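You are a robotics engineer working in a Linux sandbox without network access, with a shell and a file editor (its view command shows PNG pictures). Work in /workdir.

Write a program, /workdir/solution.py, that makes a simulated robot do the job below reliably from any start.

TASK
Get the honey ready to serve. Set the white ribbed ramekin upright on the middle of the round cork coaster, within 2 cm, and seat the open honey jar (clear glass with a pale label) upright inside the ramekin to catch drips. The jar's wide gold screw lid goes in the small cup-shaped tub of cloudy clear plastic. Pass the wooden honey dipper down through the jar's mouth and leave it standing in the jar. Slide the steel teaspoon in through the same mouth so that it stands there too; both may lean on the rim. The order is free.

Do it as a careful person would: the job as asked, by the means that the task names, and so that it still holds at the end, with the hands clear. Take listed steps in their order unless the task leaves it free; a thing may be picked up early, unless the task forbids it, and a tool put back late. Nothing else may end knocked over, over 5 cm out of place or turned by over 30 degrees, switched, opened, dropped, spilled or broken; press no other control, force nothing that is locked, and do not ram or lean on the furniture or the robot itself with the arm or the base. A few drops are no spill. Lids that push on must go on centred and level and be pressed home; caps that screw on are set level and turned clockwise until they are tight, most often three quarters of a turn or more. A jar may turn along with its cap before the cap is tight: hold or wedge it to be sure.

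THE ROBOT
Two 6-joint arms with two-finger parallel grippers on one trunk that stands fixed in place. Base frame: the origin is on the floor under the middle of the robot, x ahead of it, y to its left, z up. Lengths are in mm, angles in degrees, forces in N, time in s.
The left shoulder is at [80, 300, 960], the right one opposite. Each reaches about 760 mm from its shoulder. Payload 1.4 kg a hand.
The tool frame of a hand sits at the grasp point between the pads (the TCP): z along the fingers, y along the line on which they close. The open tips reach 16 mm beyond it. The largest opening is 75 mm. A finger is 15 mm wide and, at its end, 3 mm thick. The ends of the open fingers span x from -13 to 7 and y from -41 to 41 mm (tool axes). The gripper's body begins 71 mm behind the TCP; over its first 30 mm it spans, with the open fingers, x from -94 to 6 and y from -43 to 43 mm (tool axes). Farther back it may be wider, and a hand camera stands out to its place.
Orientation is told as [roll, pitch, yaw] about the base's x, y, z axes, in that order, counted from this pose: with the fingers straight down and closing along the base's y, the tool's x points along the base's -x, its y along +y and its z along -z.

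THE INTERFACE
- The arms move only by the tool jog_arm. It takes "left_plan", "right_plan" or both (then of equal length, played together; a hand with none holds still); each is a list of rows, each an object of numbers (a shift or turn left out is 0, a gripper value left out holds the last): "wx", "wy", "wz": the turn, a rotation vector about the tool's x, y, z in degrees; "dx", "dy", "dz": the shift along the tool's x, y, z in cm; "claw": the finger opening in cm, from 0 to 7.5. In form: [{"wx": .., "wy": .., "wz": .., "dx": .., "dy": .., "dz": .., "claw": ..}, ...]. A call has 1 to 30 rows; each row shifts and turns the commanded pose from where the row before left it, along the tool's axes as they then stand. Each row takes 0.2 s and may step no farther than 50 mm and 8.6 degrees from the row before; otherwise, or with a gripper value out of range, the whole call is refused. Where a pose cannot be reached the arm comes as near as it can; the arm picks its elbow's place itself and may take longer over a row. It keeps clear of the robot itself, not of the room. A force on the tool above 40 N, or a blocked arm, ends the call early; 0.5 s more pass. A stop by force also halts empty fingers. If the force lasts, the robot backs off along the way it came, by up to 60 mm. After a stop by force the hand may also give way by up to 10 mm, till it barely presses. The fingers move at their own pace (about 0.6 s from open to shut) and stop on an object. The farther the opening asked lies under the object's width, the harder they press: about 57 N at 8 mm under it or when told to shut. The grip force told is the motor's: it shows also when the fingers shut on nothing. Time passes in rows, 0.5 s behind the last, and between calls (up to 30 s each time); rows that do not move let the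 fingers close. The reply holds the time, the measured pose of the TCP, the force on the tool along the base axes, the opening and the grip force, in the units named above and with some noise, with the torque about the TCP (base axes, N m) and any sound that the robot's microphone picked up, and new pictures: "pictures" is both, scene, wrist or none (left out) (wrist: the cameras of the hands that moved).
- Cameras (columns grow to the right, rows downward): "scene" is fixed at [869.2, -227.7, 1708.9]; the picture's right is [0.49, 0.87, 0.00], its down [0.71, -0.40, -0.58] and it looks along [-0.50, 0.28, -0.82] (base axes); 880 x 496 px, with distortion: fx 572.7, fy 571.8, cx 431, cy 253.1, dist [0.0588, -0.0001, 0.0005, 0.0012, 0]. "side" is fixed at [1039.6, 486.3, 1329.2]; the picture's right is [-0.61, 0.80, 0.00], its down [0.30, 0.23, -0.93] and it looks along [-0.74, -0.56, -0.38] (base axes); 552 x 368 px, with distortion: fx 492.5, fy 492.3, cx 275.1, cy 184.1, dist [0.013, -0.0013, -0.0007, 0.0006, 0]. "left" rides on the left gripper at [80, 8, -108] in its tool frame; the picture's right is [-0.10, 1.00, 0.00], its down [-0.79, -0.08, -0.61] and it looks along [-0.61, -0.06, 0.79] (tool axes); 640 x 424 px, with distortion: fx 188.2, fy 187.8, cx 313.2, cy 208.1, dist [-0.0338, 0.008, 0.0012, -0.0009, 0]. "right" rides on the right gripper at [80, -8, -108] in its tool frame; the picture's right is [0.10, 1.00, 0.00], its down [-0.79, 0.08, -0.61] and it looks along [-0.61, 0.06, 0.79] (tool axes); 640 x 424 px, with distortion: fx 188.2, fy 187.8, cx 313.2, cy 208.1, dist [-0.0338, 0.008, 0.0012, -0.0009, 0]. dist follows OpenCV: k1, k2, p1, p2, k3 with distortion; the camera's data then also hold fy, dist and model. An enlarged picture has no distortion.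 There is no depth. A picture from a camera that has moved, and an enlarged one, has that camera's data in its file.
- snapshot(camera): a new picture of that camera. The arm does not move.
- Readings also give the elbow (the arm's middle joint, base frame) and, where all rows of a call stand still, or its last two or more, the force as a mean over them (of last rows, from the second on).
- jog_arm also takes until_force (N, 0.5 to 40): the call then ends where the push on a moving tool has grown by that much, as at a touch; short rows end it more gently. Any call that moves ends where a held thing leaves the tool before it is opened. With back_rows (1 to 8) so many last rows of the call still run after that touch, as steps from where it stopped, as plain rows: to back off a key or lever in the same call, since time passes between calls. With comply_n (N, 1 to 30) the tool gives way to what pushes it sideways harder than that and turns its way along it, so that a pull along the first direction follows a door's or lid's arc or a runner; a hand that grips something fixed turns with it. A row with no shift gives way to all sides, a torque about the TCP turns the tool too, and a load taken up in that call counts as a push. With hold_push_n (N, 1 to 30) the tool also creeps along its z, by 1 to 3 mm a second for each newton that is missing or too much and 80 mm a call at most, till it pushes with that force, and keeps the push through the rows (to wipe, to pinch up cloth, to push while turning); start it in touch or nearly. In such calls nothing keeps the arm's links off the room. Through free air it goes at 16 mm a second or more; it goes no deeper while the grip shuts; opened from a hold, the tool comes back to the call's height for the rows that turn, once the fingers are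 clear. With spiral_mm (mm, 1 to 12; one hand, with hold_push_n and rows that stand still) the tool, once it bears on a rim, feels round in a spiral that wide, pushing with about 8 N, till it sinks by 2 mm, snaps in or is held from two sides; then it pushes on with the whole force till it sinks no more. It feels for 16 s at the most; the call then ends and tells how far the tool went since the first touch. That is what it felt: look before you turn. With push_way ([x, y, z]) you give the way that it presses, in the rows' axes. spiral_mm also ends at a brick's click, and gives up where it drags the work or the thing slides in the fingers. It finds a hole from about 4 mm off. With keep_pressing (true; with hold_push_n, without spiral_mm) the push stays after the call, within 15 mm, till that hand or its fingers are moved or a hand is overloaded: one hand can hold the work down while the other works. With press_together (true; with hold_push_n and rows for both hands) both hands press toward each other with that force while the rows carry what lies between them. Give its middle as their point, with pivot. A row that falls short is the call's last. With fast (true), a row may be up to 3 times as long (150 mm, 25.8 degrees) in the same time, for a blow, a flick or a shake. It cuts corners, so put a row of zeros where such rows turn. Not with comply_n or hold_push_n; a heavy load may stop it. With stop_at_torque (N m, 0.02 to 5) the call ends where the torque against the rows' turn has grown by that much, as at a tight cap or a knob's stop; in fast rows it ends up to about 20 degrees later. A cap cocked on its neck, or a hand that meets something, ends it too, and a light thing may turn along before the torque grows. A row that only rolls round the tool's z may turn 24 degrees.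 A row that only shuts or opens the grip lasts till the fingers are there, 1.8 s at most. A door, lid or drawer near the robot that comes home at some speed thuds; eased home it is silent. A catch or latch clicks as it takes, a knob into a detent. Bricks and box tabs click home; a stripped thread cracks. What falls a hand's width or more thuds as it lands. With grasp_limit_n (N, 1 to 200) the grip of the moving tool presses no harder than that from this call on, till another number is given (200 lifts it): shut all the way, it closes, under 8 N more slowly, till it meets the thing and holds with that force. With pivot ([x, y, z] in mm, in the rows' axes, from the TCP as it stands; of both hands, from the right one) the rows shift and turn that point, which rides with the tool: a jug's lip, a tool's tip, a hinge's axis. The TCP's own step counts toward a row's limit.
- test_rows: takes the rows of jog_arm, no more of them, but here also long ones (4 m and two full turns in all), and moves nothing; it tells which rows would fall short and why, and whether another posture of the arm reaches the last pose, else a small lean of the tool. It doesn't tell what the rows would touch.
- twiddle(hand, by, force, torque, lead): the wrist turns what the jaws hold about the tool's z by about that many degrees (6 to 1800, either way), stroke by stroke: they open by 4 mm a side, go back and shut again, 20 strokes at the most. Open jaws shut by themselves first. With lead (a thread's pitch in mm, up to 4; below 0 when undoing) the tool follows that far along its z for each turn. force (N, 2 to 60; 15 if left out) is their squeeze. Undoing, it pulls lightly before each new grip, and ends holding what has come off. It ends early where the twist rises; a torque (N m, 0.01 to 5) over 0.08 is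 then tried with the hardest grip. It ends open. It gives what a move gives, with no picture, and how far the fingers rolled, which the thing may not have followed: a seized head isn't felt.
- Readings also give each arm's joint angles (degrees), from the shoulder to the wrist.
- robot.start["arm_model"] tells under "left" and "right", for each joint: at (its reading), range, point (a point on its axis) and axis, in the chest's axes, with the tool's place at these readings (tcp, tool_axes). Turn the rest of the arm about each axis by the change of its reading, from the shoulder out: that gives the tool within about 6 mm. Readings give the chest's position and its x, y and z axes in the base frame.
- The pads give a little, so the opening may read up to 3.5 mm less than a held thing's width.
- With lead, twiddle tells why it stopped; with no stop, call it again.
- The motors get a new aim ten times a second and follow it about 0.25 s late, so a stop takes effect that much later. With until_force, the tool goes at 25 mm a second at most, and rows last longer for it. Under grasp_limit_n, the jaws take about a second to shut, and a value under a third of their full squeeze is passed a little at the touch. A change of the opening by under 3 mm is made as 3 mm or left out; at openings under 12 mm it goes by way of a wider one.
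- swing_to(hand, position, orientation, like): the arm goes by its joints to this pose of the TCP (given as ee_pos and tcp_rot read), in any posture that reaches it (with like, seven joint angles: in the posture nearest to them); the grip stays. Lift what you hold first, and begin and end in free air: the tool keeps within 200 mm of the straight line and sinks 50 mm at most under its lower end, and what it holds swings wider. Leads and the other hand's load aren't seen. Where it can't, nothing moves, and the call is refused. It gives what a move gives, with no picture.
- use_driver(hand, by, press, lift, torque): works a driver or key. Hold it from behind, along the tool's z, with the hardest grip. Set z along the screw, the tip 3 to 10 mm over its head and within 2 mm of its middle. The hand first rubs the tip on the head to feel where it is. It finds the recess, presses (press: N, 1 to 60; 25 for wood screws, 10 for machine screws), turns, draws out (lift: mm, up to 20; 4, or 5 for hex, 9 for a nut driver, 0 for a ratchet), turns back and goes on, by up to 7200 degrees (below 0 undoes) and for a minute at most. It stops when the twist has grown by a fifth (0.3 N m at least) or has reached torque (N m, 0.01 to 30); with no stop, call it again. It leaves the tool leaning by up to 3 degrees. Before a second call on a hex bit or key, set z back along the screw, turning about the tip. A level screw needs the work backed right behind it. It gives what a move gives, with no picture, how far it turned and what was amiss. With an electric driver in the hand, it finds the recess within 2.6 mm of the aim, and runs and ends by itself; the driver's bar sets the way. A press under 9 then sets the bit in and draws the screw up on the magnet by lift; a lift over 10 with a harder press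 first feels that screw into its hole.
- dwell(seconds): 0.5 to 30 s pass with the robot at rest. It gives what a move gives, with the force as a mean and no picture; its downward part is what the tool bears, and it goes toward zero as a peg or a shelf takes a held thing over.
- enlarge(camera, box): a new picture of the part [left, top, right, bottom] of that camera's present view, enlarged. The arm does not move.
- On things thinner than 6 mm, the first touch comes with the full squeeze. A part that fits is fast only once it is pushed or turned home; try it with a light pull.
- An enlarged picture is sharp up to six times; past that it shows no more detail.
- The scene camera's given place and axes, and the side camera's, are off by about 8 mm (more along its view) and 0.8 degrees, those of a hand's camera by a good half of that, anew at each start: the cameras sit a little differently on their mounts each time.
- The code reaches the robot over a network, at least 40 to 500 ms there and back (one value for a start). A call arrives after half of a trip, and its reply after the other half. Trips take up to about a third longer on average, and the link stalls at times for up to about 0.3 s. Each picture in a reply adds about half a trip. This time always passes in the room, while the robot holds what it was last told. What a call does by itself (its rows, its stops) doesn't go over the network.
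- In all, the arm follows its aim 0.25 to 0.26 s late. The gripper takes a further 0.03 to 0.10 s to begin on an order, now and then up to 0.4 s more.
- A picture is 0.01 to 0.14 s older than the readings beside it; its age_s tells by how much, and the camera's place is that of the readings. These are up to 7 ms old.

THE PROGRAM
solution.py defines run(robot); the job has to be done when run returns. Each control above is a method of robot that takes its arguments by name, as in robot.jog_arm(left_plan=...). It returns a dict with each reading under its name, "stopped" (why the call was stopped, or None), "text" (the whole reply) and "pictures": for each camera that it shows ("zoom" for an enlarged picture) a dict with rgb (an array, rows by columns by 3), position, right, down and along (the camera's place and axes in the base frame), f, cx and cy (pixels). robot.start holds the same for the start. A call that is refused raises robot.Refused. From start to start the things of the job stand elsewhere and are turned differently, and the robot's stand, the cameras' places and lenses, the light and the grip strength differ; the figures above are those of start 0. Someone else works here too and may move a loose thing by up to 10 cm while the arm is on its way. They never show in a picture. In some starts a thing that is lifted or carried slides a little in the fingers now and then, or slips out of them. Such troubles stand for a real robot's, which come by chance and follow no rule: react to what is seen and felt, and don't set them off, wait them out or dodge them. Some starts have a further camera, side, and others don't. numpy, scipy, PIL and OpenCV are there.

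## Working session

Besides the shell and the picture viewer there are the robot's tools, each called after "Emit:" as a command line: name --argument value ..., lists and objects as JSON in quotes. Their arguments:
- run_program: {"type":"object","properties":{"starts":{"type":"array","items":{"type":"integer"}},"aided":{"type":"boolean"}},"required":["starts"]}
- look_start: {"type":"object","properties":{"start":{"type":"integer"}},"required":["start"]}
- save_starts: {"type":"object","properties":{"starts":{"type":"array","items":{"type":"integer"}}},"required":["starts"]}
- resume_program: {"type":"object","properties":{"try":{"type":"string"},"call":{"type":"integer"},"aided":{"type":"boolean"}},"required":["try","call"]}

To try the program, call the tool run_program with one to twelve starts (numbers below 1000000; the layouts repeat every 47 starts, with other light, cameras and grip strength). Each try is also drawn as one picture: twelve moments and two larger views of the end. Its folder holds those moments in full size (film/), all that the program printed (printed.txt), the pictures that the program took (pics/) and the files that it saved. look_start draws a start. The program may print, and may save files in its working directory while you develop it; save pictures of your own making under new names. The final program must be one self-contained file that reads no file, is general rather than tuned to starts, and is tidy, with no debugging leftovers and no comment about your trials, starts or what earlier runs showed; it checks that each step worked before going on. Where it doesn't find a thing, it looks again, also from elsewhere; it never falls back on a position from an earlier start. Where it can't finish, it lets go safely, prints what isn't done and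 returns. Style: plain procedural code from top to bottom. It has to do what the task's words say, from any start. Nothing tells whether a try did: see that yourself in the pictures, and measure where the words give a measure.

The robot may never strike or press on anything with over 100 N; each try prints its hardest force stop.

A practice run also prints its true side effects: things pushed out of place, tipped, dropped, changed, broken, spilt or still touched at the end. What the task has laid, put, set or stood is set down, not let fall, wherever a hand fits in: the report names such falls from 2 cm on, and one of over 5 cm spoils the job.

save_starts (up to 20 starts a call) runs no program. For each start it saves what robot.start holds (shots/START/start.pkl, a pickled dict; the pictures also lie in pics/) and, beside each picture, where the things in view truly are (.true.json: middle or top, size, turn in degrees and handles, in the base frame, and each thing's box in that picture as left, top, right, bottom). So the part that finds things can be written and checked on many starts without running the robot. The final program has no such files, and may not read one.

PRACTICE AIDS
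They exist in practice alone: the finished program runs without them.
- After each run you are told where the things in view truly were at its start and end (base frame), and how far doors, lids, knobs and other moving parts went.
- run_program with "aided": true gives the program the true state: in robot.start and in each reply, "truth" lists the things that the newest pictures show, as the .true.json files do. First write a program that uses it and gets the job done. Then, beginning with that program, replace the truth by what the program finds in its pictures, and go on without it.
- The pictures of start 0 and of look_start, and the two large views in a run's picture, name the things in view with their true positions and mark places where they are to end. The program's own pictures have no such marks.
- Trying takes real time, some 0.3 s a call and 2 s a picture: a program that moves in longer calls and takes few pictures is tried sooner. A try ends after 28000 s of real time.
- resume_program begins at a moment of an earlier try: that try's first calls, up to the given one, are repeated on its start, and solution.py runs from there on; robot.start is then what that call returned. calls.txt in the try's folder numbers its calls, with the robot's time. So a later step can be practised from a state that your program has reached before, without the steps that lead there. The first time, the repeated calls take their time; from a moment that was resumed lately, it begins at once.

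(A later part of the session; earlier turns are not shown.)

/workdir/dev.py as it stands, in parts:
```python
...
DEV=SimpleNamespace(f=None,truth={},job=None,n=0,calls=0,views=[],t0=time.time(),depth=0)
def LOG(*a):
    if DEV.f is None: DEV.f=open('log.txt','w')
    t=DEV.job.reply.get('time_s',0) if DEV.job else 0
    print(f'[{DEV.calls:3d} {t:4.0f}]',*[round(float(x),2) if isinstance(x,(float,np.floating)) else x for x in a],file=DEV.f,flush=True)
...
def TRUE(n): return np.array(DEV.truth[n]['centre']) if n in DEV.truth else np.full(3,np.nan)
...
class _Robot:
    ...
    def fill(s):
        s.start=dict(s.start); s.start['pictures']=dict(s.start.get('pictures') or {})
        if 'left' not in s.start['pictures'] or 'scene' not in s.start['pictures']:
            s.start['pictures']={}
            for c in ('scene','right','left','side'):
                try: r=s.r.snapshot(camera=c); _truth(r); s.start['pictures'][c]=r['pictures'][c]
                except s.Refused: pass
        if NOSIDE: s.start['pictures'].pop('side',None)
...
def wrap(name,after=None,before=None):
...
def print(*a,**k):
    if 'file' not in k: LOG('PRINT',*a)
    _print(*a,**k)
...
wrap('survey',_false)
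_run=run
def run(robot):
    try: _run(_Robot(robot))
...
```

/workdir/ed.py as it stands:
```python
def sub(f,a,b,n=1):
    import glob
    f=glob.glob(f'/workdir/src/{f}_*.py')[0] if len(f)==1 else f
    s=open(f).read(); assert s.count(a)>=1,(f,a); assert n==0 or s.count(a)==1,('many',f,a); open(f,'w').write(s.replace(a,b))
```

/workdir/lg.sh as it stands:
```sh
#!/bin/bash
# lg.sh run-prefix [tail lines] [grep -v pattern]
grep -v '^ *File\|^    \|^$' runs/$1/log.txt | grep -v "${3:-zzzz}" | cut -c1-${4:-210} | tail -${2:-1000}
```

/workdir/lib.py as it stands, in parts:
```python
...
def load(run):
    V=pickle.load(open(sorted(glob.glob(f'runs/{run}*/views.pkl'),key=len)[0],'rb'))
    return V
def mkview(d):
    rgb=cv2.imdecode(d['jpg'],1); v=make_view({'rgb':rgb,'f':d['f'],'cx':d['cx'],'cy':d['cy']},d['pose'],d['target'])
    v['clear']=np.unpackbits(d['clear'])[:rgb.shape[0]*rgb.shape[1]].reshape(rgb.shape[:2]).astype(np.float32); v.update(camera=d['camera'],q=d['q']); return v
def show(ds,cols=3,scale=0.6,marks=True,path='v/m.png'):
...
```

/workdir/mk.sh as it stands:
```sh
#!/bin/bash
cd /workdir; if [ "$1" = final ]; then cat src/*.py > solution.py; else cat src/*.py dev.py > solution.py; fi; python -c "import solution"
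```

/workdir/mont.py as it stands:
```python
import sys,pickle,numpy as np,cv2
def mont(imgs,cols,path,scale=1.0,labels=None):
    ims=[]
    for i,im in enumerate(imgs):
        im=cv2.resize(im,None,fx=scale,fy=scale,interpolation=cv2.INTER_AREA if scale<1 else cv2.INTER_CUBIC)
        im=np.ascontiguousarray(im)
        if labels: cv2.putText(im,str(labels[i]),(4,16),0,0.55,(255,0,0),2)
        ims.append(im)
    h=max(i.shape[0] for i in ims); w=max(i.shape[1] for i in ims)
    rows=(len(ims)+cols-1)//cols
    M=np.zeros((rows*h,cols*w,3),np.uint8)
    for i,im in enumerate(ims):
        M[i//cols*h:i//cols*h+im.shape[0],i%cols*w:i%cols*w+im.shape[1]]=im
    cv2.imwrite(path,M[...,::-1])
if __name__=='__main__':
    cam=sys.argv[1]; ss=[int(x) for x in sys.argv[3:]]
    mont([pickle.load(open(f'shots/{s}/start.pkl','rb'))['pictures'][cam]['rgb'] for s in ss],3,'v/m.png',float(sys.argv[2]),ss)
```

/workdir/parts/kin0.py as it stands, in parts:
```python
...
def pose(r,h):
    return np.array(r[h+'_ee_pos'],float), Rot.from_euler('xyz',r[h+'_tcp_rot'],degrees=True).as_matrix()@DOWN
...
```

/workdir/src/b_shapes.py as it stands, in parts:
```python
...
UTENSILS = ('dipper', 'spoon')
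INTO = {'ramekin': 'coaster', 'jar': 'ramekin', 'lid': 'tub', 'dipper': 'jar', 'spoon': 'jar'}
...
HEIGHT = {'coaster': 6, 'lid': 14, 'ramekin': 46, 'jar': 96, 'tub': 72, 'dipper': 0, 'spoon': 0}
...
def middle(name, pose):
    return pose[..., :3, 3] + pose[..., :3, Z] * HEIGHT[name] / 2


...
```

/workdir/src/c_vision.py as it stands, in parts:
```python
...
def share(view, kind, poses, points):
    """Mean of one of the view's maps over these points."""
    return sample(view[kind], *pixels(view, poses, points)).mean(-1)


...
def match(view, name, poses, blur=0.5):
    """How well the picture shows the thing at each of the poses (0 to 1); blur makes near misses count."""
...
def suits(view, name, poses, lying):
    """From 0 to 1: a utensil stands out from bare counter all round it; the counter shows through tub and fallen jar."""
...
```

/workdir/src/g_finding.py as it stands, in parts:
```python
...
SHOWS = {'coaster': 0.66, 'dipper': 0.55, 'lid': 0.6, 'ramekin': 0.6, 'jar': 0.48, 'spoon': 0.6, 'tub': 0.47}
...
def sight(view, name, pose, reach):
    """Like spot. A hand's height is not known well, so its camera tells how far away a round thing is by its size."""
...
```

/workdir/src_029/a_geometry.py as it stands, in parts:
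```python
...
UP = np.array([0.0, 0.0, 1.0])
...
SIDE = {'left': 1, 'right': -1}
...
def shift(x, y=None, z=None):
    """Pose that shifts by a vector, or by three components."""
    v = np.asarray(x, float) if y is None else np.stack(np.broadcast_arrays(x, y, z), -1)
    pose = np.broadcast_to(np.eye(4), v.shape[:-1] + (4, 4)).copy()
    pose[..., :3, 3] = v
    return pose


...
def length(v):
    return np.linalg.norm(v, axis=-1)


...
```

```bash
cd /workdir && ./lg.sh 031_start2 1000 'steps\|seat\|settle' 170 | head -90 | cut -c1-170 | grep -v "search coaster\|search ramekin" | head -70; ./lg.sh 031_start2 1000 'steps\|seat\|settle\|search' 170 | tail -25
```

```text
[  9  495] search dipper  scene True ['dip0.76'] [ 14.4 -14.6  -3.7]
[ 10  495] search lid  scene True ['lid0.70'] [17.1 -9.5 -4. ]
[ 16  495] search jar  scene False ['jar0.17'] 
[ 17  495] search spoon  scene True ['spo0.90'] [13.4 -5.8  0. ]
[ 22  495] search tub  scene False ['tub0.18'] 
[ 29  512] search jar  left False ['jar0.16'] 
[ 34  512] search tub  left False ['tub0.26'] 
[ 41  522] search jar  left False ['jar0.25'] 
[ 46  522] search tub  left False ['tub0.16'] 
[ 53  534] search jar  left False ['jar0.20'] 
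[ 58  534] search tub  left False ['tub0.19'] 
[ 60  546] look_round left je [ 0.1 -0.2  1.4  1.4 -1.3  3.2] fs [-2.3 -6.7  2.2] n 8 dip[-12.   -4.7] lid[-9.8 -3.6] ram[-9.6 -8.2] spo[-10.8  -1.3]
[ 67  552] search jar  right False ['jar0.22'] 
[ 72  552] search tub  right False ['tub0.16'] 
[ 79  562] search jar  right False ['jar0.19'] 
[ 84  562] search tub  right False ['tub0.17'] 
[ 91  573] search jar  right False ['jar0.23'] 
[ 96  573] search tub  right False ['tub0.17'] 
[ 98  586] look_round right je [ 1.9 -2.7  2.8 -0.7 -1.5  0.5] fs [11.7 -2.2 -7.1] n 9 dip[-1.  15.3] lid[-2.4 12.5] ram[-1.9 12.6] spo[-3.1 12.6]
[101  586] look_at scene lid lid0.70 seen-map [ 0.6 -0.  -0. ] err [-2.4 12.5 -4. ]
[106  586] search tub  scene False ['tub0.20'] 
[106  586] logfail is_home KeyError('tub')
[107  586] look_at scene dipper dip0.75 seen-map [-0.9 -0.6  0. ] err [-1.  15.3 -3.7]
[108  586] look_at scene spoon spo0.89 seen-map [ 0.1  0.8 -0. ] err [-3.1 12.6  0. ]
[113  586] search jar  scene False ['jar0.18'] 
[113  586] home jar False 0.15 relerr  true rel [-84.  71.   6.] 90
[114  586] look_at scene ramekin ram0.76 seen-map [ 0.9 -0.4  0. ] err [-1.9 12.6 -6. ]
[114  586] logfail is_home KeyError('coaster')
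[121  602] search jar  left False ['jar0.17'] 
[126  602] search tub  left False ['tub0.16'] 
[133  611] search jar  left False ['jar0.25'] 
[138  611] search tub  left False ['tub0.23'] 
[145  623] search jar  left False ['jar0.20'] 
[150  623] search tub  left False ['tub0.12'] 
[152  634] look_round left je [ 0.4  1.1 -1.   2.3  1.1  2.1] fs [-2.3 -6.6  2.3] n 15 dip[0.7 9.1] lid[-1.2  6. ] ram[1.  6.6] spo[-3.3  7.4]
[159  638] search jar  right False ['jar0.24'] 
[164  638] search tub  right False ['tub0.15'] 
[171  648] search jar  right False ['jar0.19'] 
[176  648] search tub  right False ['tub0.20'] 
[183  661] search jar  right False ['jar0.26'] 
[188  661] search tub  right False ['tub0.16'] 
[190  673] look_round right je [ 1.6  0.5 -0.4 -1.7 -1.2 -0.3] fs [11.7 -2.2 -7. ] n 17 dip[ 1.7 11.1] lid[0.1 9.5] ram[ 2.6 11.5] spo[-2.2 10.5]
[197  678] search jar  left False ['jar0.25'] 
[202  678] search tub  left False ['tub0.22'] 
[209  688] search jar  left False ['jar0.19'] 
[214  688] search tub  left False ['tub0.21'] 
[221  700] search jar  left False ['jar0.23'] 
[226  700] search tub  left False ['tub0.20'] 
[228  712] look_round left je [ 0.7  1.3 -0.8  2.   1.1  2.2] fs [-2.5 -6.7  2.5] n 23 dip[ 2.2 11. ] lid[-0.1  9.3] ram[ 2.8 10.9] spo[-2.4  9.9]
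[235  717] search jar  right False ['jar0.22'] 
[240  717] search tub  right False ['tub0.16'] 
[247  727] search jar  right False ['jar0.24'] 
[252  727] search tub  right False ['tub0.16'] 
[259  738] search jar  right False ['jar0.22'] 
[264  738] search tub  right False ['tub0.08'] 
[266  751] look_round right je [ 1.5  0.6 -0.6 -1.4 -1.  -0.5] fs [11.7 -2.2 -7.1] n 27 dip[ 0.8 10.1] lid[-0.9  8.7] ram[ 2.4 10.9] spo[-3.3  9.2]
[273  755] search jar  left False ['jar0.23'] 
[278  755] search tub  left False ['tub0.19'] 
[285  764] search jar  left False ['jar0.36'] 
[290  764] search tub  left False ['tub0.24'] 
[297  776] search jar  left False ['jar0.15'] 
[302  776] search tub  left False ['tub0.23'] 
[304  786] look_round left je [ 0.8  1.1 -1.   2.9  1.2  1.9] fs [-2.3 -6.6  2. ] n 31 dip[-0.9 12.5] lid[-4. 12.] ram[ 0.8 14.8] spo[-6.9 12.4]
[311  790] search jar  right False ['jar0.19'] 
[316  790] search tub  right False ['tub0.12'] 
[359  840]  fingers 75 -> 74.9 0.1
[362  847] look_at left lid lid0.69 seen-map [ 7.3 -1.5 -1.6] err [-0.6 13.5 -4. ]
[371  859]  touch 7 at 2.9 miss [-4.4  1.6 -2.9] F [ 8.5 -3.1  2.5]
[372  862]  fingers 0 -> 69.8 18.3
[372  862] PRINT Trying again: the fingers missed the lid.
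[373  864]  fingers 75 -> 74.9 0.0
[387  872] home lid False 0.15 relerr  true rel [ 13.   9. -20.] 39
[388  872] look_at scene tub tub0.38 seen-map [0.3 0.2 0. ] err [ 400.7 -388.6 -242. ]
[389  872] look_at scene dipper dip0.74 seen-map [ 0.2  0.4 -0. ] err [ 3.8 11.9 -3.7]
[390  872] look_at scene spoon spo0.90 seen-map [ 1.3  1.2 -0. ] err [-4.4 13.2  0. ]
[391  872] look_at scene jar jar0.66 seen-map [-2.4 -6.1 -0. ] err [ 1.6 19.9 -0. ]
[392  872] look_at scene ramekin ram0.79 seen-map [-2.2 -2.7  0. ] err [ 5.4 15.3 -6. ]
[392  872] logfail is_home KeyError('coaster')
[415  909] look_round left je [ 1.   1.3 -1.2  2.6  1.2  1.8] fs [-2.2 -6.7  2. ] n 36 dip[ 3.6 12.1] ram[ 5.6 15.8] spo[-4.8 14.1] jar[ 1. 19.] tub[ 399.4 -386.2]
[438  938] look_round right je [ 2.   0.7 -0.7 -1.7 -1.4 -0.7] fs [11.7 -2.2 -7.1] n 47 dip[ 3.  11.5] ram[ 5.6 15.7] spo[-5.2 13.5] jar[ 1.1 16.2] tub[ 398.9 -386.8]
[459  966] look_round left je [ 1.   1.4 -1.3  2.7  1.2  1.9] fs [-2.4 -6.7  2.5] n 42 dip[ 3.  12.3] ram[ 5. 16.] spo[-5.7 14.4] jar[ 0.4 17.8] tub[ 397.8 -385.7]
[480  995] look_round right je [ 2.   0.8 -1.  -1.5 -1.1 -0.7] fs [11.7 -2.2 -7.1] n 58 dip[ 2.8 13.4] ram[ 4.8 17. ] spo[-5.9 14.5] jar[ 1.1 14.7] tub[ 398.4 -385.1]
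[501 1020] look_round left je [ 1.1  1.1 -1.   2.8  1.1  1.9] fs [-2.4 -6.6  2.4] n 49 dip[ 2.4 13.6] ram[ 4.9 17.9] spo[-6.8 14.8] jar[-1.  11.8] tub[ 395.7 -384.8]
[524 1048] look_round right je [ 2.1  1.  -1.2 -1.4 -1.2 -0.8] fs [11.7 -2.2 -7.2] n 69 dip[ 3.3 13.7] ram[ 6.2 18.4] spo[-6.7 15.3] jar[ 0.4 12.3] tub[ 397.4 -385.3]
[530 1048] PRINT Not done: the lid is not at the tub.
[530 1048] PRINT Not done: the ramekin is not at the coaster.
[530 1048] PRINT Not done: the jar is not at the ramekin.
[530 1048] PRINT Not done: the dipper is not at the jar.
[530 1048] PRINT Not done: the spoon is not at the jar.
[530 1048] END real 1154.45 pics 437
```

View /workdir/runs/031_start2/film.png

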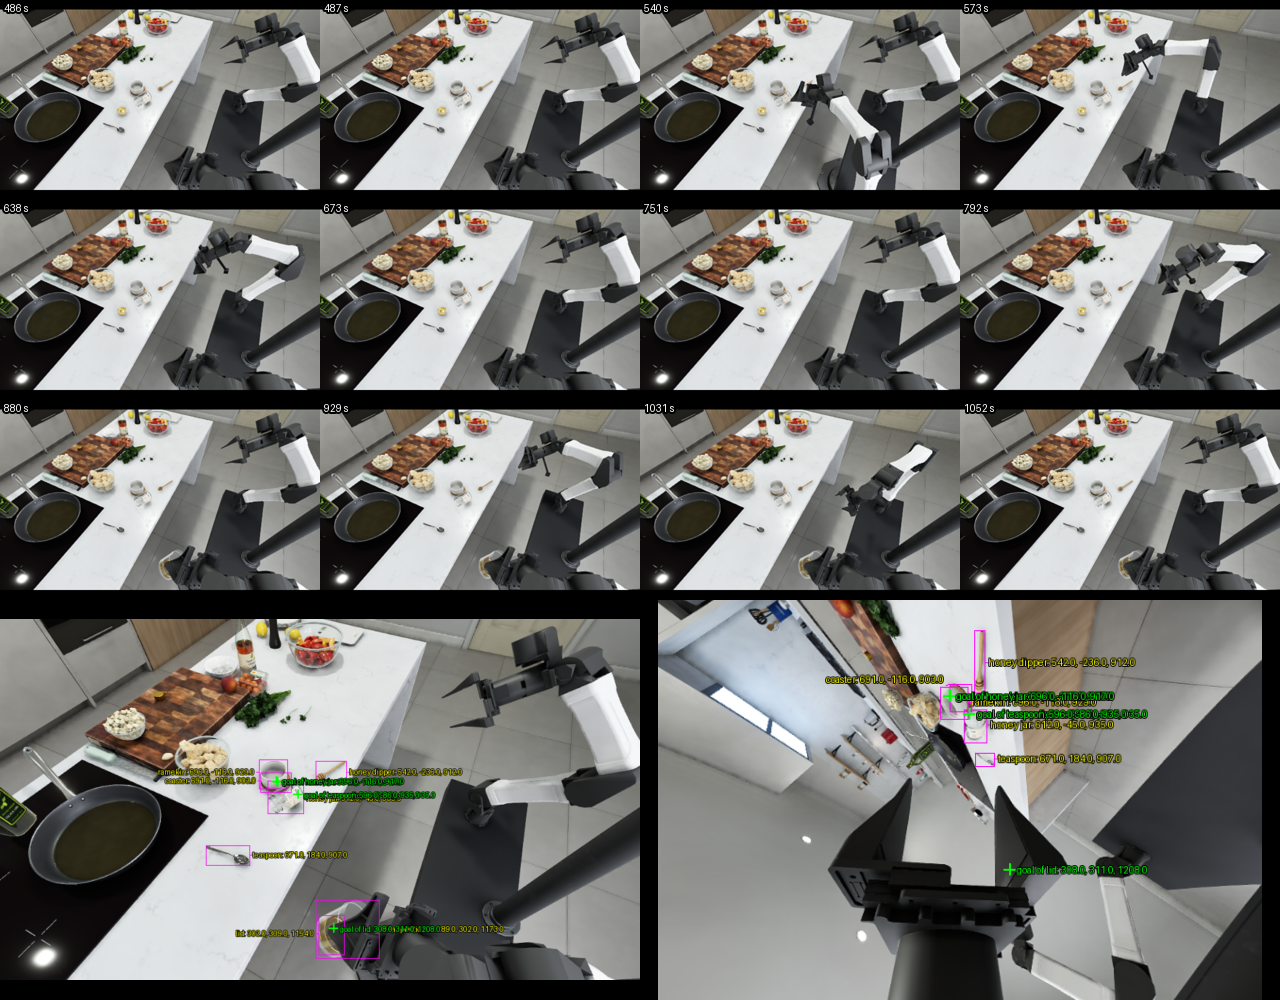

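```bash
cd /workdir && cat > e2.py <<'E'
from ed import sub
sub('dev.py','''            s.start['pictures']={}
''','''            s.start['pictures']={}; DEV.resumed=True
''')
sub('dev.py','''_run=run
''','''DEV.resumed=False; DEV.seeded=set(); _search=search
def search(job,name,*a,**k):
    if name in DEV.seeded and job.known_counter is None: return True
    return _search(job,name,*a,**k)
def _seed(job):
    if not DEV.resumed: return
    for n in ('lid','ramekin','jar'):
        if length((TRUE(n)-TRUE(INTO[n]))[:2])<20:
            for m in (n,INTO[n]): job.places[m]=shift(TRUE(m)-UP*HEIGHT[m]/2); DEV.seeded.add(m)
            job.done.add(n)
    LOG('SEEDED',DEV.seeded)
wrap('get_ready',None,_seed)
_run=run
''')
E
python3 e2.py; ./mk.sh
```

```text
(no output)
```

Emit:
resume_program --try "029_start2" --call 368 --aided true

```text
start 2: the program ran to its end; ended at 814 s after 274 calls; force stops 0; side effects: honey jar tipped; picture: runs/032_start2/film.png
truly, at the start (base frame, mm): ramekin middle [662.0, -315.0, 923.0], turned 75.0 degrees; coaster middle [691.0, -116.0, 903.0], turned -132.0 degrees; honey jar middle [516.0, -103.0, 948.0], turned -127.0 degrees; lid middle [560.0, 10.0, 907.0], turned -90.0 degrees; clear plastic tub middle [685.0, 77.0, 936.0], turned 46.0 degrees; honey dipper middle [542.0, -236.0, 912.0], turned 69.0 degrees; honey jar top [516.0, -103.0, 904.0], turned -127.0 degrees; teaspoon middle [671.0, 184.0, 907.0], turned -177.0 degrees; parsley sprig middle [762.0, -478.0, 909.0], turned 94.0 degrees; parsley sprig middle [812.0, -435.0, 909.0], turned 86.0 degrees
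truly, at the end (base frame, mm): ramekin middle [696.0, -116.0, 929.0], turned 74.0 degrees; coaster middle [691.0, -116.0, 903.0], turned -132.0 degrees; honey jar middle [619.0, -70.0, 935.0], turned 5.0 degrees; lid middle [686.0, 77.0, 911.0], turned -79.0 degrees; clear plastic tub middle [686.0, 77.0, 936.0], turned 46.0 degrees; honey dipper middle [542.0, -236.0, 912.0], turned 69.0 degrees; honey jar top [617.0, -26.0, 935.0], turned 5.0 degrees; teaspoon middle [671.0, 184.0, 907.0], turned -177.0 degrees
Not done: the jar is not at the ramekin.
Not done: the dipper is not at the jar.
Not done: the spoon is not at the jar.
```

```bash
cd /workdir && ./lg.sh 032_start2 1000 'steps\|seat\|search jar  left\|search jar  right\|look_round' 190 | tail -48
```

```text
[  0  487] SEEDED {'tub', 'lid', 'ramekin', 'coaster'}
[  9  495] search dipper  scene True ['dip0.77'] [ 14.4 -14.6  -3.7]
[ 14  495] search jar  scene False ['jar0.16'] 
[ 15  495] search spoon  scene True ['spo0.90'] [13.5 -5.7 -0. ]
[ 67  558] home lid True 0.73 relerr [-1.7  0.9 -1.7] true rel [  0.   0. -25.] 0
[ 68  558] look_at scene dipper dip0.75 seen-map [-0.4 -0.7  0. ] err [ 7.8  5.  -3.7]
[ 69  558] look_at scene spoon spo0.90 seen-map [ 0.9  0.5 -0. ] err [ 4.6  3.8 -0. ]
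[ 74  558] search jar  scene False ['jar0.19'] 
[ 78  558] home jar False 0.05 relerr  true rel [-84.  71.   6.] 90
[ 82  558] home ramekin True 0.74 relerr [ 0.8  0.8 -0. ] true rel [ 5.  0. 26.] 0
[223  733] search jar WEAK scene True ['jar0.73'] [ 2.7 16.6  0. ]
[223  733] falsehome:
[227  733] home jar False 0.13 relerr  true rel [-84.  71.   6.] 90
[227  733] PLAN jar right cost 75.06 tilt 45.95 held [-2.2  0.  87.4] stop [571.7 -12.7]
[228  747]  fingers 75 -> 74.9 0.2
[230  754]  settle 1 miss [ 1.8 -0.5  0.4] trim [0. 0. 0.]
[231  754] look_at right jar jar0.46 seen-map [ 1.3  1.1 -1.1] err [5.9 8.2 0. ]
[232  756]  settle 1 miss [ 2.3 -0.5  0.9] trim [0. 0. 0.]
[233  758]  settle 1 miss [ 1.1 -0.  -0.6] trim [0. 0. 0.]
[234  760]  fingers 0 -> 54.7 35.5
[238  765]  settle 4 miss [ 0.4  0.1 -1. ] trim [-1.5 -1.  -0.5]
[244  784]  settle 3 miss [-0.6 -0.1 -2.4] trim [-0.8 -0.9 -0.9]
[250  791]  touch 6 at 11.84 miss [ -2.6  -0.7 -11.8] F [4.8 2.4 1.6]
[252  794]  fingers 75 -> 74.9 0.1
[253  796]  settle 1 miss [-3.1 -0.5 -8.8] trim [-0.8 -0.9 -0.9]
[262  804] home lid True 0.72 relerr [-0.2  3.  -0.2] true rel [  0.   0. -25.] 0
[263  804] look_at scene dipper dip0.76 seen-map [-0.4  0.1 -0. ] err [ 5.6  9.7 -3.7]
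[264  804] look_at scene spoon spo0.90 seen-map [ 1.1 -0.1 -0. ] err [-0.1 13.2 -0. ]
[265  804] look_at scene jar jar0.22 seen-map None err [-34.5  11.    0. ]
[266  804] look_at side jar jar0.33 seen-map [ 0. -0. -0.] err [-3.9 13.6  0. ]
[270  804] home ramekin True 0.63 relerr [-3.3  2.8 -0. ] true rel [ 5.  0. 26.] 0
[270  804] PLAN jar left cost 10000.0 tilt 46.0 held [-7.8  0.  95.9] stop None
[270  804] PRINT Not done: the jar is not at the ramekin.
[270  804] PRINT Not done: the dipper is not at the jar.
[270  804] PRINT Not done: the spoon is not at the jar.
[270  804] END real 554.77 pics 196
```

Emit:
resume_program --try "022_start5" --call 154 --aided true

```text
start 5: the program ran to its end; ended at 699 s after 491 calls; force stops 0; side effects: none; picture: runs/033_start5/film.png
truly, at the start (base frame, mm): ramekin middle [582.0, -197.0, 923.0], turned 49.0 degrees; coaster middle [616.0, -34.0, 903.0], turned 129.0 degrees; honey jar middle [452.0, -33.0, 948.0], turned 1.0 degrees; lid middle [460.0, 110.0, 907.0], turned -90.0 degrees; clear plastic tub middle [570.0, 110.0, 936.0], turned 72.0 degrees; honey dipper middle [441.0, -240.0, 912.0], turned -108.0 degrees; honey jar top [452.0, -33.0, 904.0], turned 1.0 degrees; teaspoon middle [522.0, 363.0, 907.0], turned 57.0 degrees; parsley sprig middle [662.0, -378.0, 909.0], turned 94.0 degrees; parsley sprig middle [712.0, -335.0, 909.0], turned 86.0 degrees
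truly, at the end (base frame, mm): ramekin middle [619.0, -34.0, 929.0], turned 76.0 degrees; coaster middle [616.0, -34.0, 903.0], turned 129.0 degrees; honey jar middle [621.0, -33.0, 962.0], turned -92.0 degrees; lid middle [570.0, 110.0, 911.0], turned -83.0 degrees; clear plastic tub middle [570.0, 110.0, 936.0], turned 72.0 degrees; honey dipper middle [612.0, -24.0, 983.0], turned -97.0 degrees; honey jar top [621.0, -33.0, 918.0], turned -92.0 degrees; teaspoon middle [615.0, -34.0, 979.0], turned -7.0 degrees
```

```bash
cd /workdir && ./lg.sh 033_start5 1000 'steps\|seat\|search jar  left\|search jar  right\|look_round' 190 | awk '/WEAK/{p=1} /PLAN dipper/{p=0} p'
```

```text
[229  393] search jar WEAK scene True ['jar0.54'] [-0.5 -3.3 -0. ]
[229  393] falsehome:
[233  393] home jar False 0.17 relerr  true rel [-171.   74.    6.] 90
[233  393] PLAN jar right cost 2.3 tilt 25.89 held [-7.   0.  88.5] stop None
[234  410]  fingers 75 -> 74.9 0.0
[236  416]  settle 1 miss [ 1.8  1.9 -0.4] trim [0. 0. 0.]
[237  416] look_at right jar jar0.38 seen-map [ 0.4  0.2 -1.5] err [3.7 1.1 0. ]
[238  418]  settle 1 miss [ 0.9  1.1 -1.1] trim [0. 0. 0.]
[239  420]  settle 1 miss [ 0.6  0.7 -2.2] trim [0. 0. 0.]
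[240  422]  fingers 0 -> 56.0 35.2
[242  425]  settle 2 miss [0.8 0.4 5.5] trim [-0.3 -0.4 -0.3]
[242  425]  way_in tip [0. 0. 8.] axis [  0.   0. 100.] way [  0.   0. 100.]
[247  440]  settle 3 miss [0.1 1.  2.8] trim [-0.4 -1.7 -1.5]
[248  441]  settle 1 miss [-0.2 -0.7 -3.1] trim [-0.4 -1.7 -1.5]
[251  441]  line_up 19.36 score 0.51 pre [-8.6  6.8 -1.9] relerr [-1.5  1.1  1.4] tilt 14.78 17
[252  445]  settle 1 miss [-0.8 -0.6 -2.2] trim [-0.4 -1.7 -1.5]
[255  445]  line_up 3.37 score 0.63 pre [-2.4  1.6  1.2] relerr [-0.7 -1.6 -0.4] tilt 2.46 2
[256  447]  settle 1 miss [-0.7 -1.1 -3.1] trim [-0.4 -1.7 -1.5]
[259  447]  line_up 1.73 score 0.61 pre [-0.6 -2.1  0.1] relerr [-0.2 -0.4  0.9] tilt 0.6 0
[261  451]  settle 2 miss [-0.4  0.  -0.7] trim [-0.6 -1.6 -1.4]
[271  462]  touch 10 at 2.03 miss [-2.7 -1.9 -2. ] F [-0.8 -0.6 -1.3]
[273  464]  fingers 75 -> 74.9 0.0
[276  468]  settle 3 miss [ 1.6 -0.2 -5.5] trim [-0.   0.3 -0.2]
[284  473] home lid True 0.8 relerr [ 0.1  1.2 -1.9] true rel [  0.   0. -25.] 0
[285  473] look_at scene dipper dip0.89 seen-map [ 0.2 -0.1 -0. ] err [ 3.2  3.7 -3.7]
[286  473] look_at scene spoon spo0.81 seen-map [ 0.  -0.1  0. ] err [-0.1 -3.  -0. ]
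[290  473] home jar True 0.5 relerr [ 0.4 -0.4 -0. ] true rel [ 2.  1. 33.] 0
[290  473] falsehome:
[294  473] home dipper False -0.0 relerr  true rel [-180. -207.  -50.] 0
[294  473] falsehome:
[298  473] home spoon False 0.14 relerr  true rel [-99. 396. -55.] 0
```

```bash
cd /workdir && cat > t30.py <<'E'
from lib import *
ds=[]
for run,calls in (('033_start5',(237,249,250)),('032_start2',(231,254,265))):
    V=load(run)
    for c in calls: ds+=[min(V,key=lambda d:abs(d['call']-c))]
show(ds,3,0.75)
E
python3 t30.py
```

```text
(no output)
```

View /workdir/v/m.png

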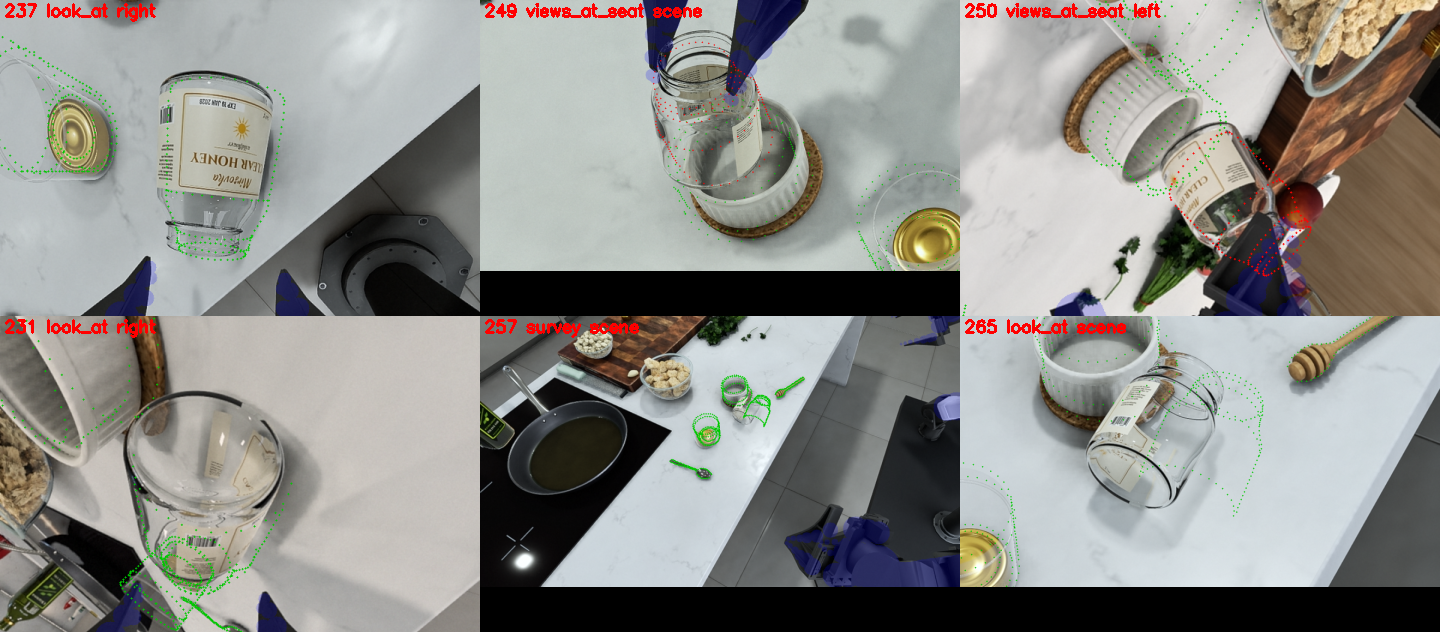

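```bash
cd /workdir && cat > t36.py <<'E'
from lib import *
for run,c in (('033_start5',237),('032_start2',231),('032_start2',265),('032_start2',266)):
    d=[d for d in load(run) if d['call']==c][0]; v=mkview(d)
    P,s=sight(v,'jar',d['places']['jar'],40 if c!=265 else 60)
    print(run,c,round(s,2),'suits',suits(v,'jar',P,True),'match',match(v,'jar',P),'pale',share(v,'pale',P,[[0,y,z] for y in (-18,0,18) for z in (10,30,50,70,90)]),(middle('jar',P)-d['truth']['jar']['centre']).round())
E
python3 t36.py
```

```text
033_start5 237 0.38 suits 1.0 match 0.37657294 pale 0.8355284 [ 6.  0. -1.]
032_start2 231 0.46 suits 1.0 match 0.46433547 pale 0.8580214 [ 9. 10. -2.]
032_start2 265 0.43 suits 1.0 match 0.43487364 pale 0.8608733 [ 3. 12. -0.]
032_start2 266 0.56 suits 1.0 match 0.5574107 pale 0.8535391 [ 4. 12.  0.]
```

```bash
cd /workdir && cat > e2.py <<'E'
from ed import sub
sub('b','''def lies(name, pose):
    """Whether a thing would come to rest on its side: a utensil, or a jar that has fallen over."""
    return name in UTENSILS or name == 'jar' and pose[2, Z] < 0.5
''','''def has_fallen(name, pose):
    return name == 'jar' and pose[2, Z] < 0.5


def lies(name, pose):
    """Whether a thing would come to rest on its side."""
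    return name in UTENSILS or has_fallen(name, pose)
''')
sub('g','(0.75 if camera in SIDE else 0.62) * SHOWS[name]','(0.75 if camera in SIDE and not has_fallen(name, seen) else 0.62) * SHOWS[name]')
E
python3 e2.py; ./mk.sh; rm -rf src_034; cp -r src src_034; cat > sm.py <<'E'
import sys,glob,re
for f in sorted(glob.glob(f'runs/{sys.argv[1]}_*/log.txt'),key=lambda f:int(re.search(r'start(\d+)',f)[1])):
    L=open(f).read().split('\n'); s=int(re.search(r'start(\d+)',f)[1])
    plans=' '.join(l.split('PLAN')[1].split()[0][:3]+('>' if 'None' not in l else '') for l in L if 'PLAN' in l)
    ev=[l[1:4].strip()+':'+re.sub(r'.*(PRINT|OPINION)','',l).replace('Trying again: ','').replace('stopped: stopped in row','')[:48] for l in L if 'PRINT' in l or 'OPINION' in l]
    print(s,f'L{s%47}',[l for l in L if 'END' in l][0][:11] if any('END' in l for l in L) else '?',plans,'| ways',sum('way_in' in l for l in L),'| weak',sum('WEAK' in l for l in L)); 
    for e in ev[:8]: print('     ',e)
E
```

```text
(no output)
```

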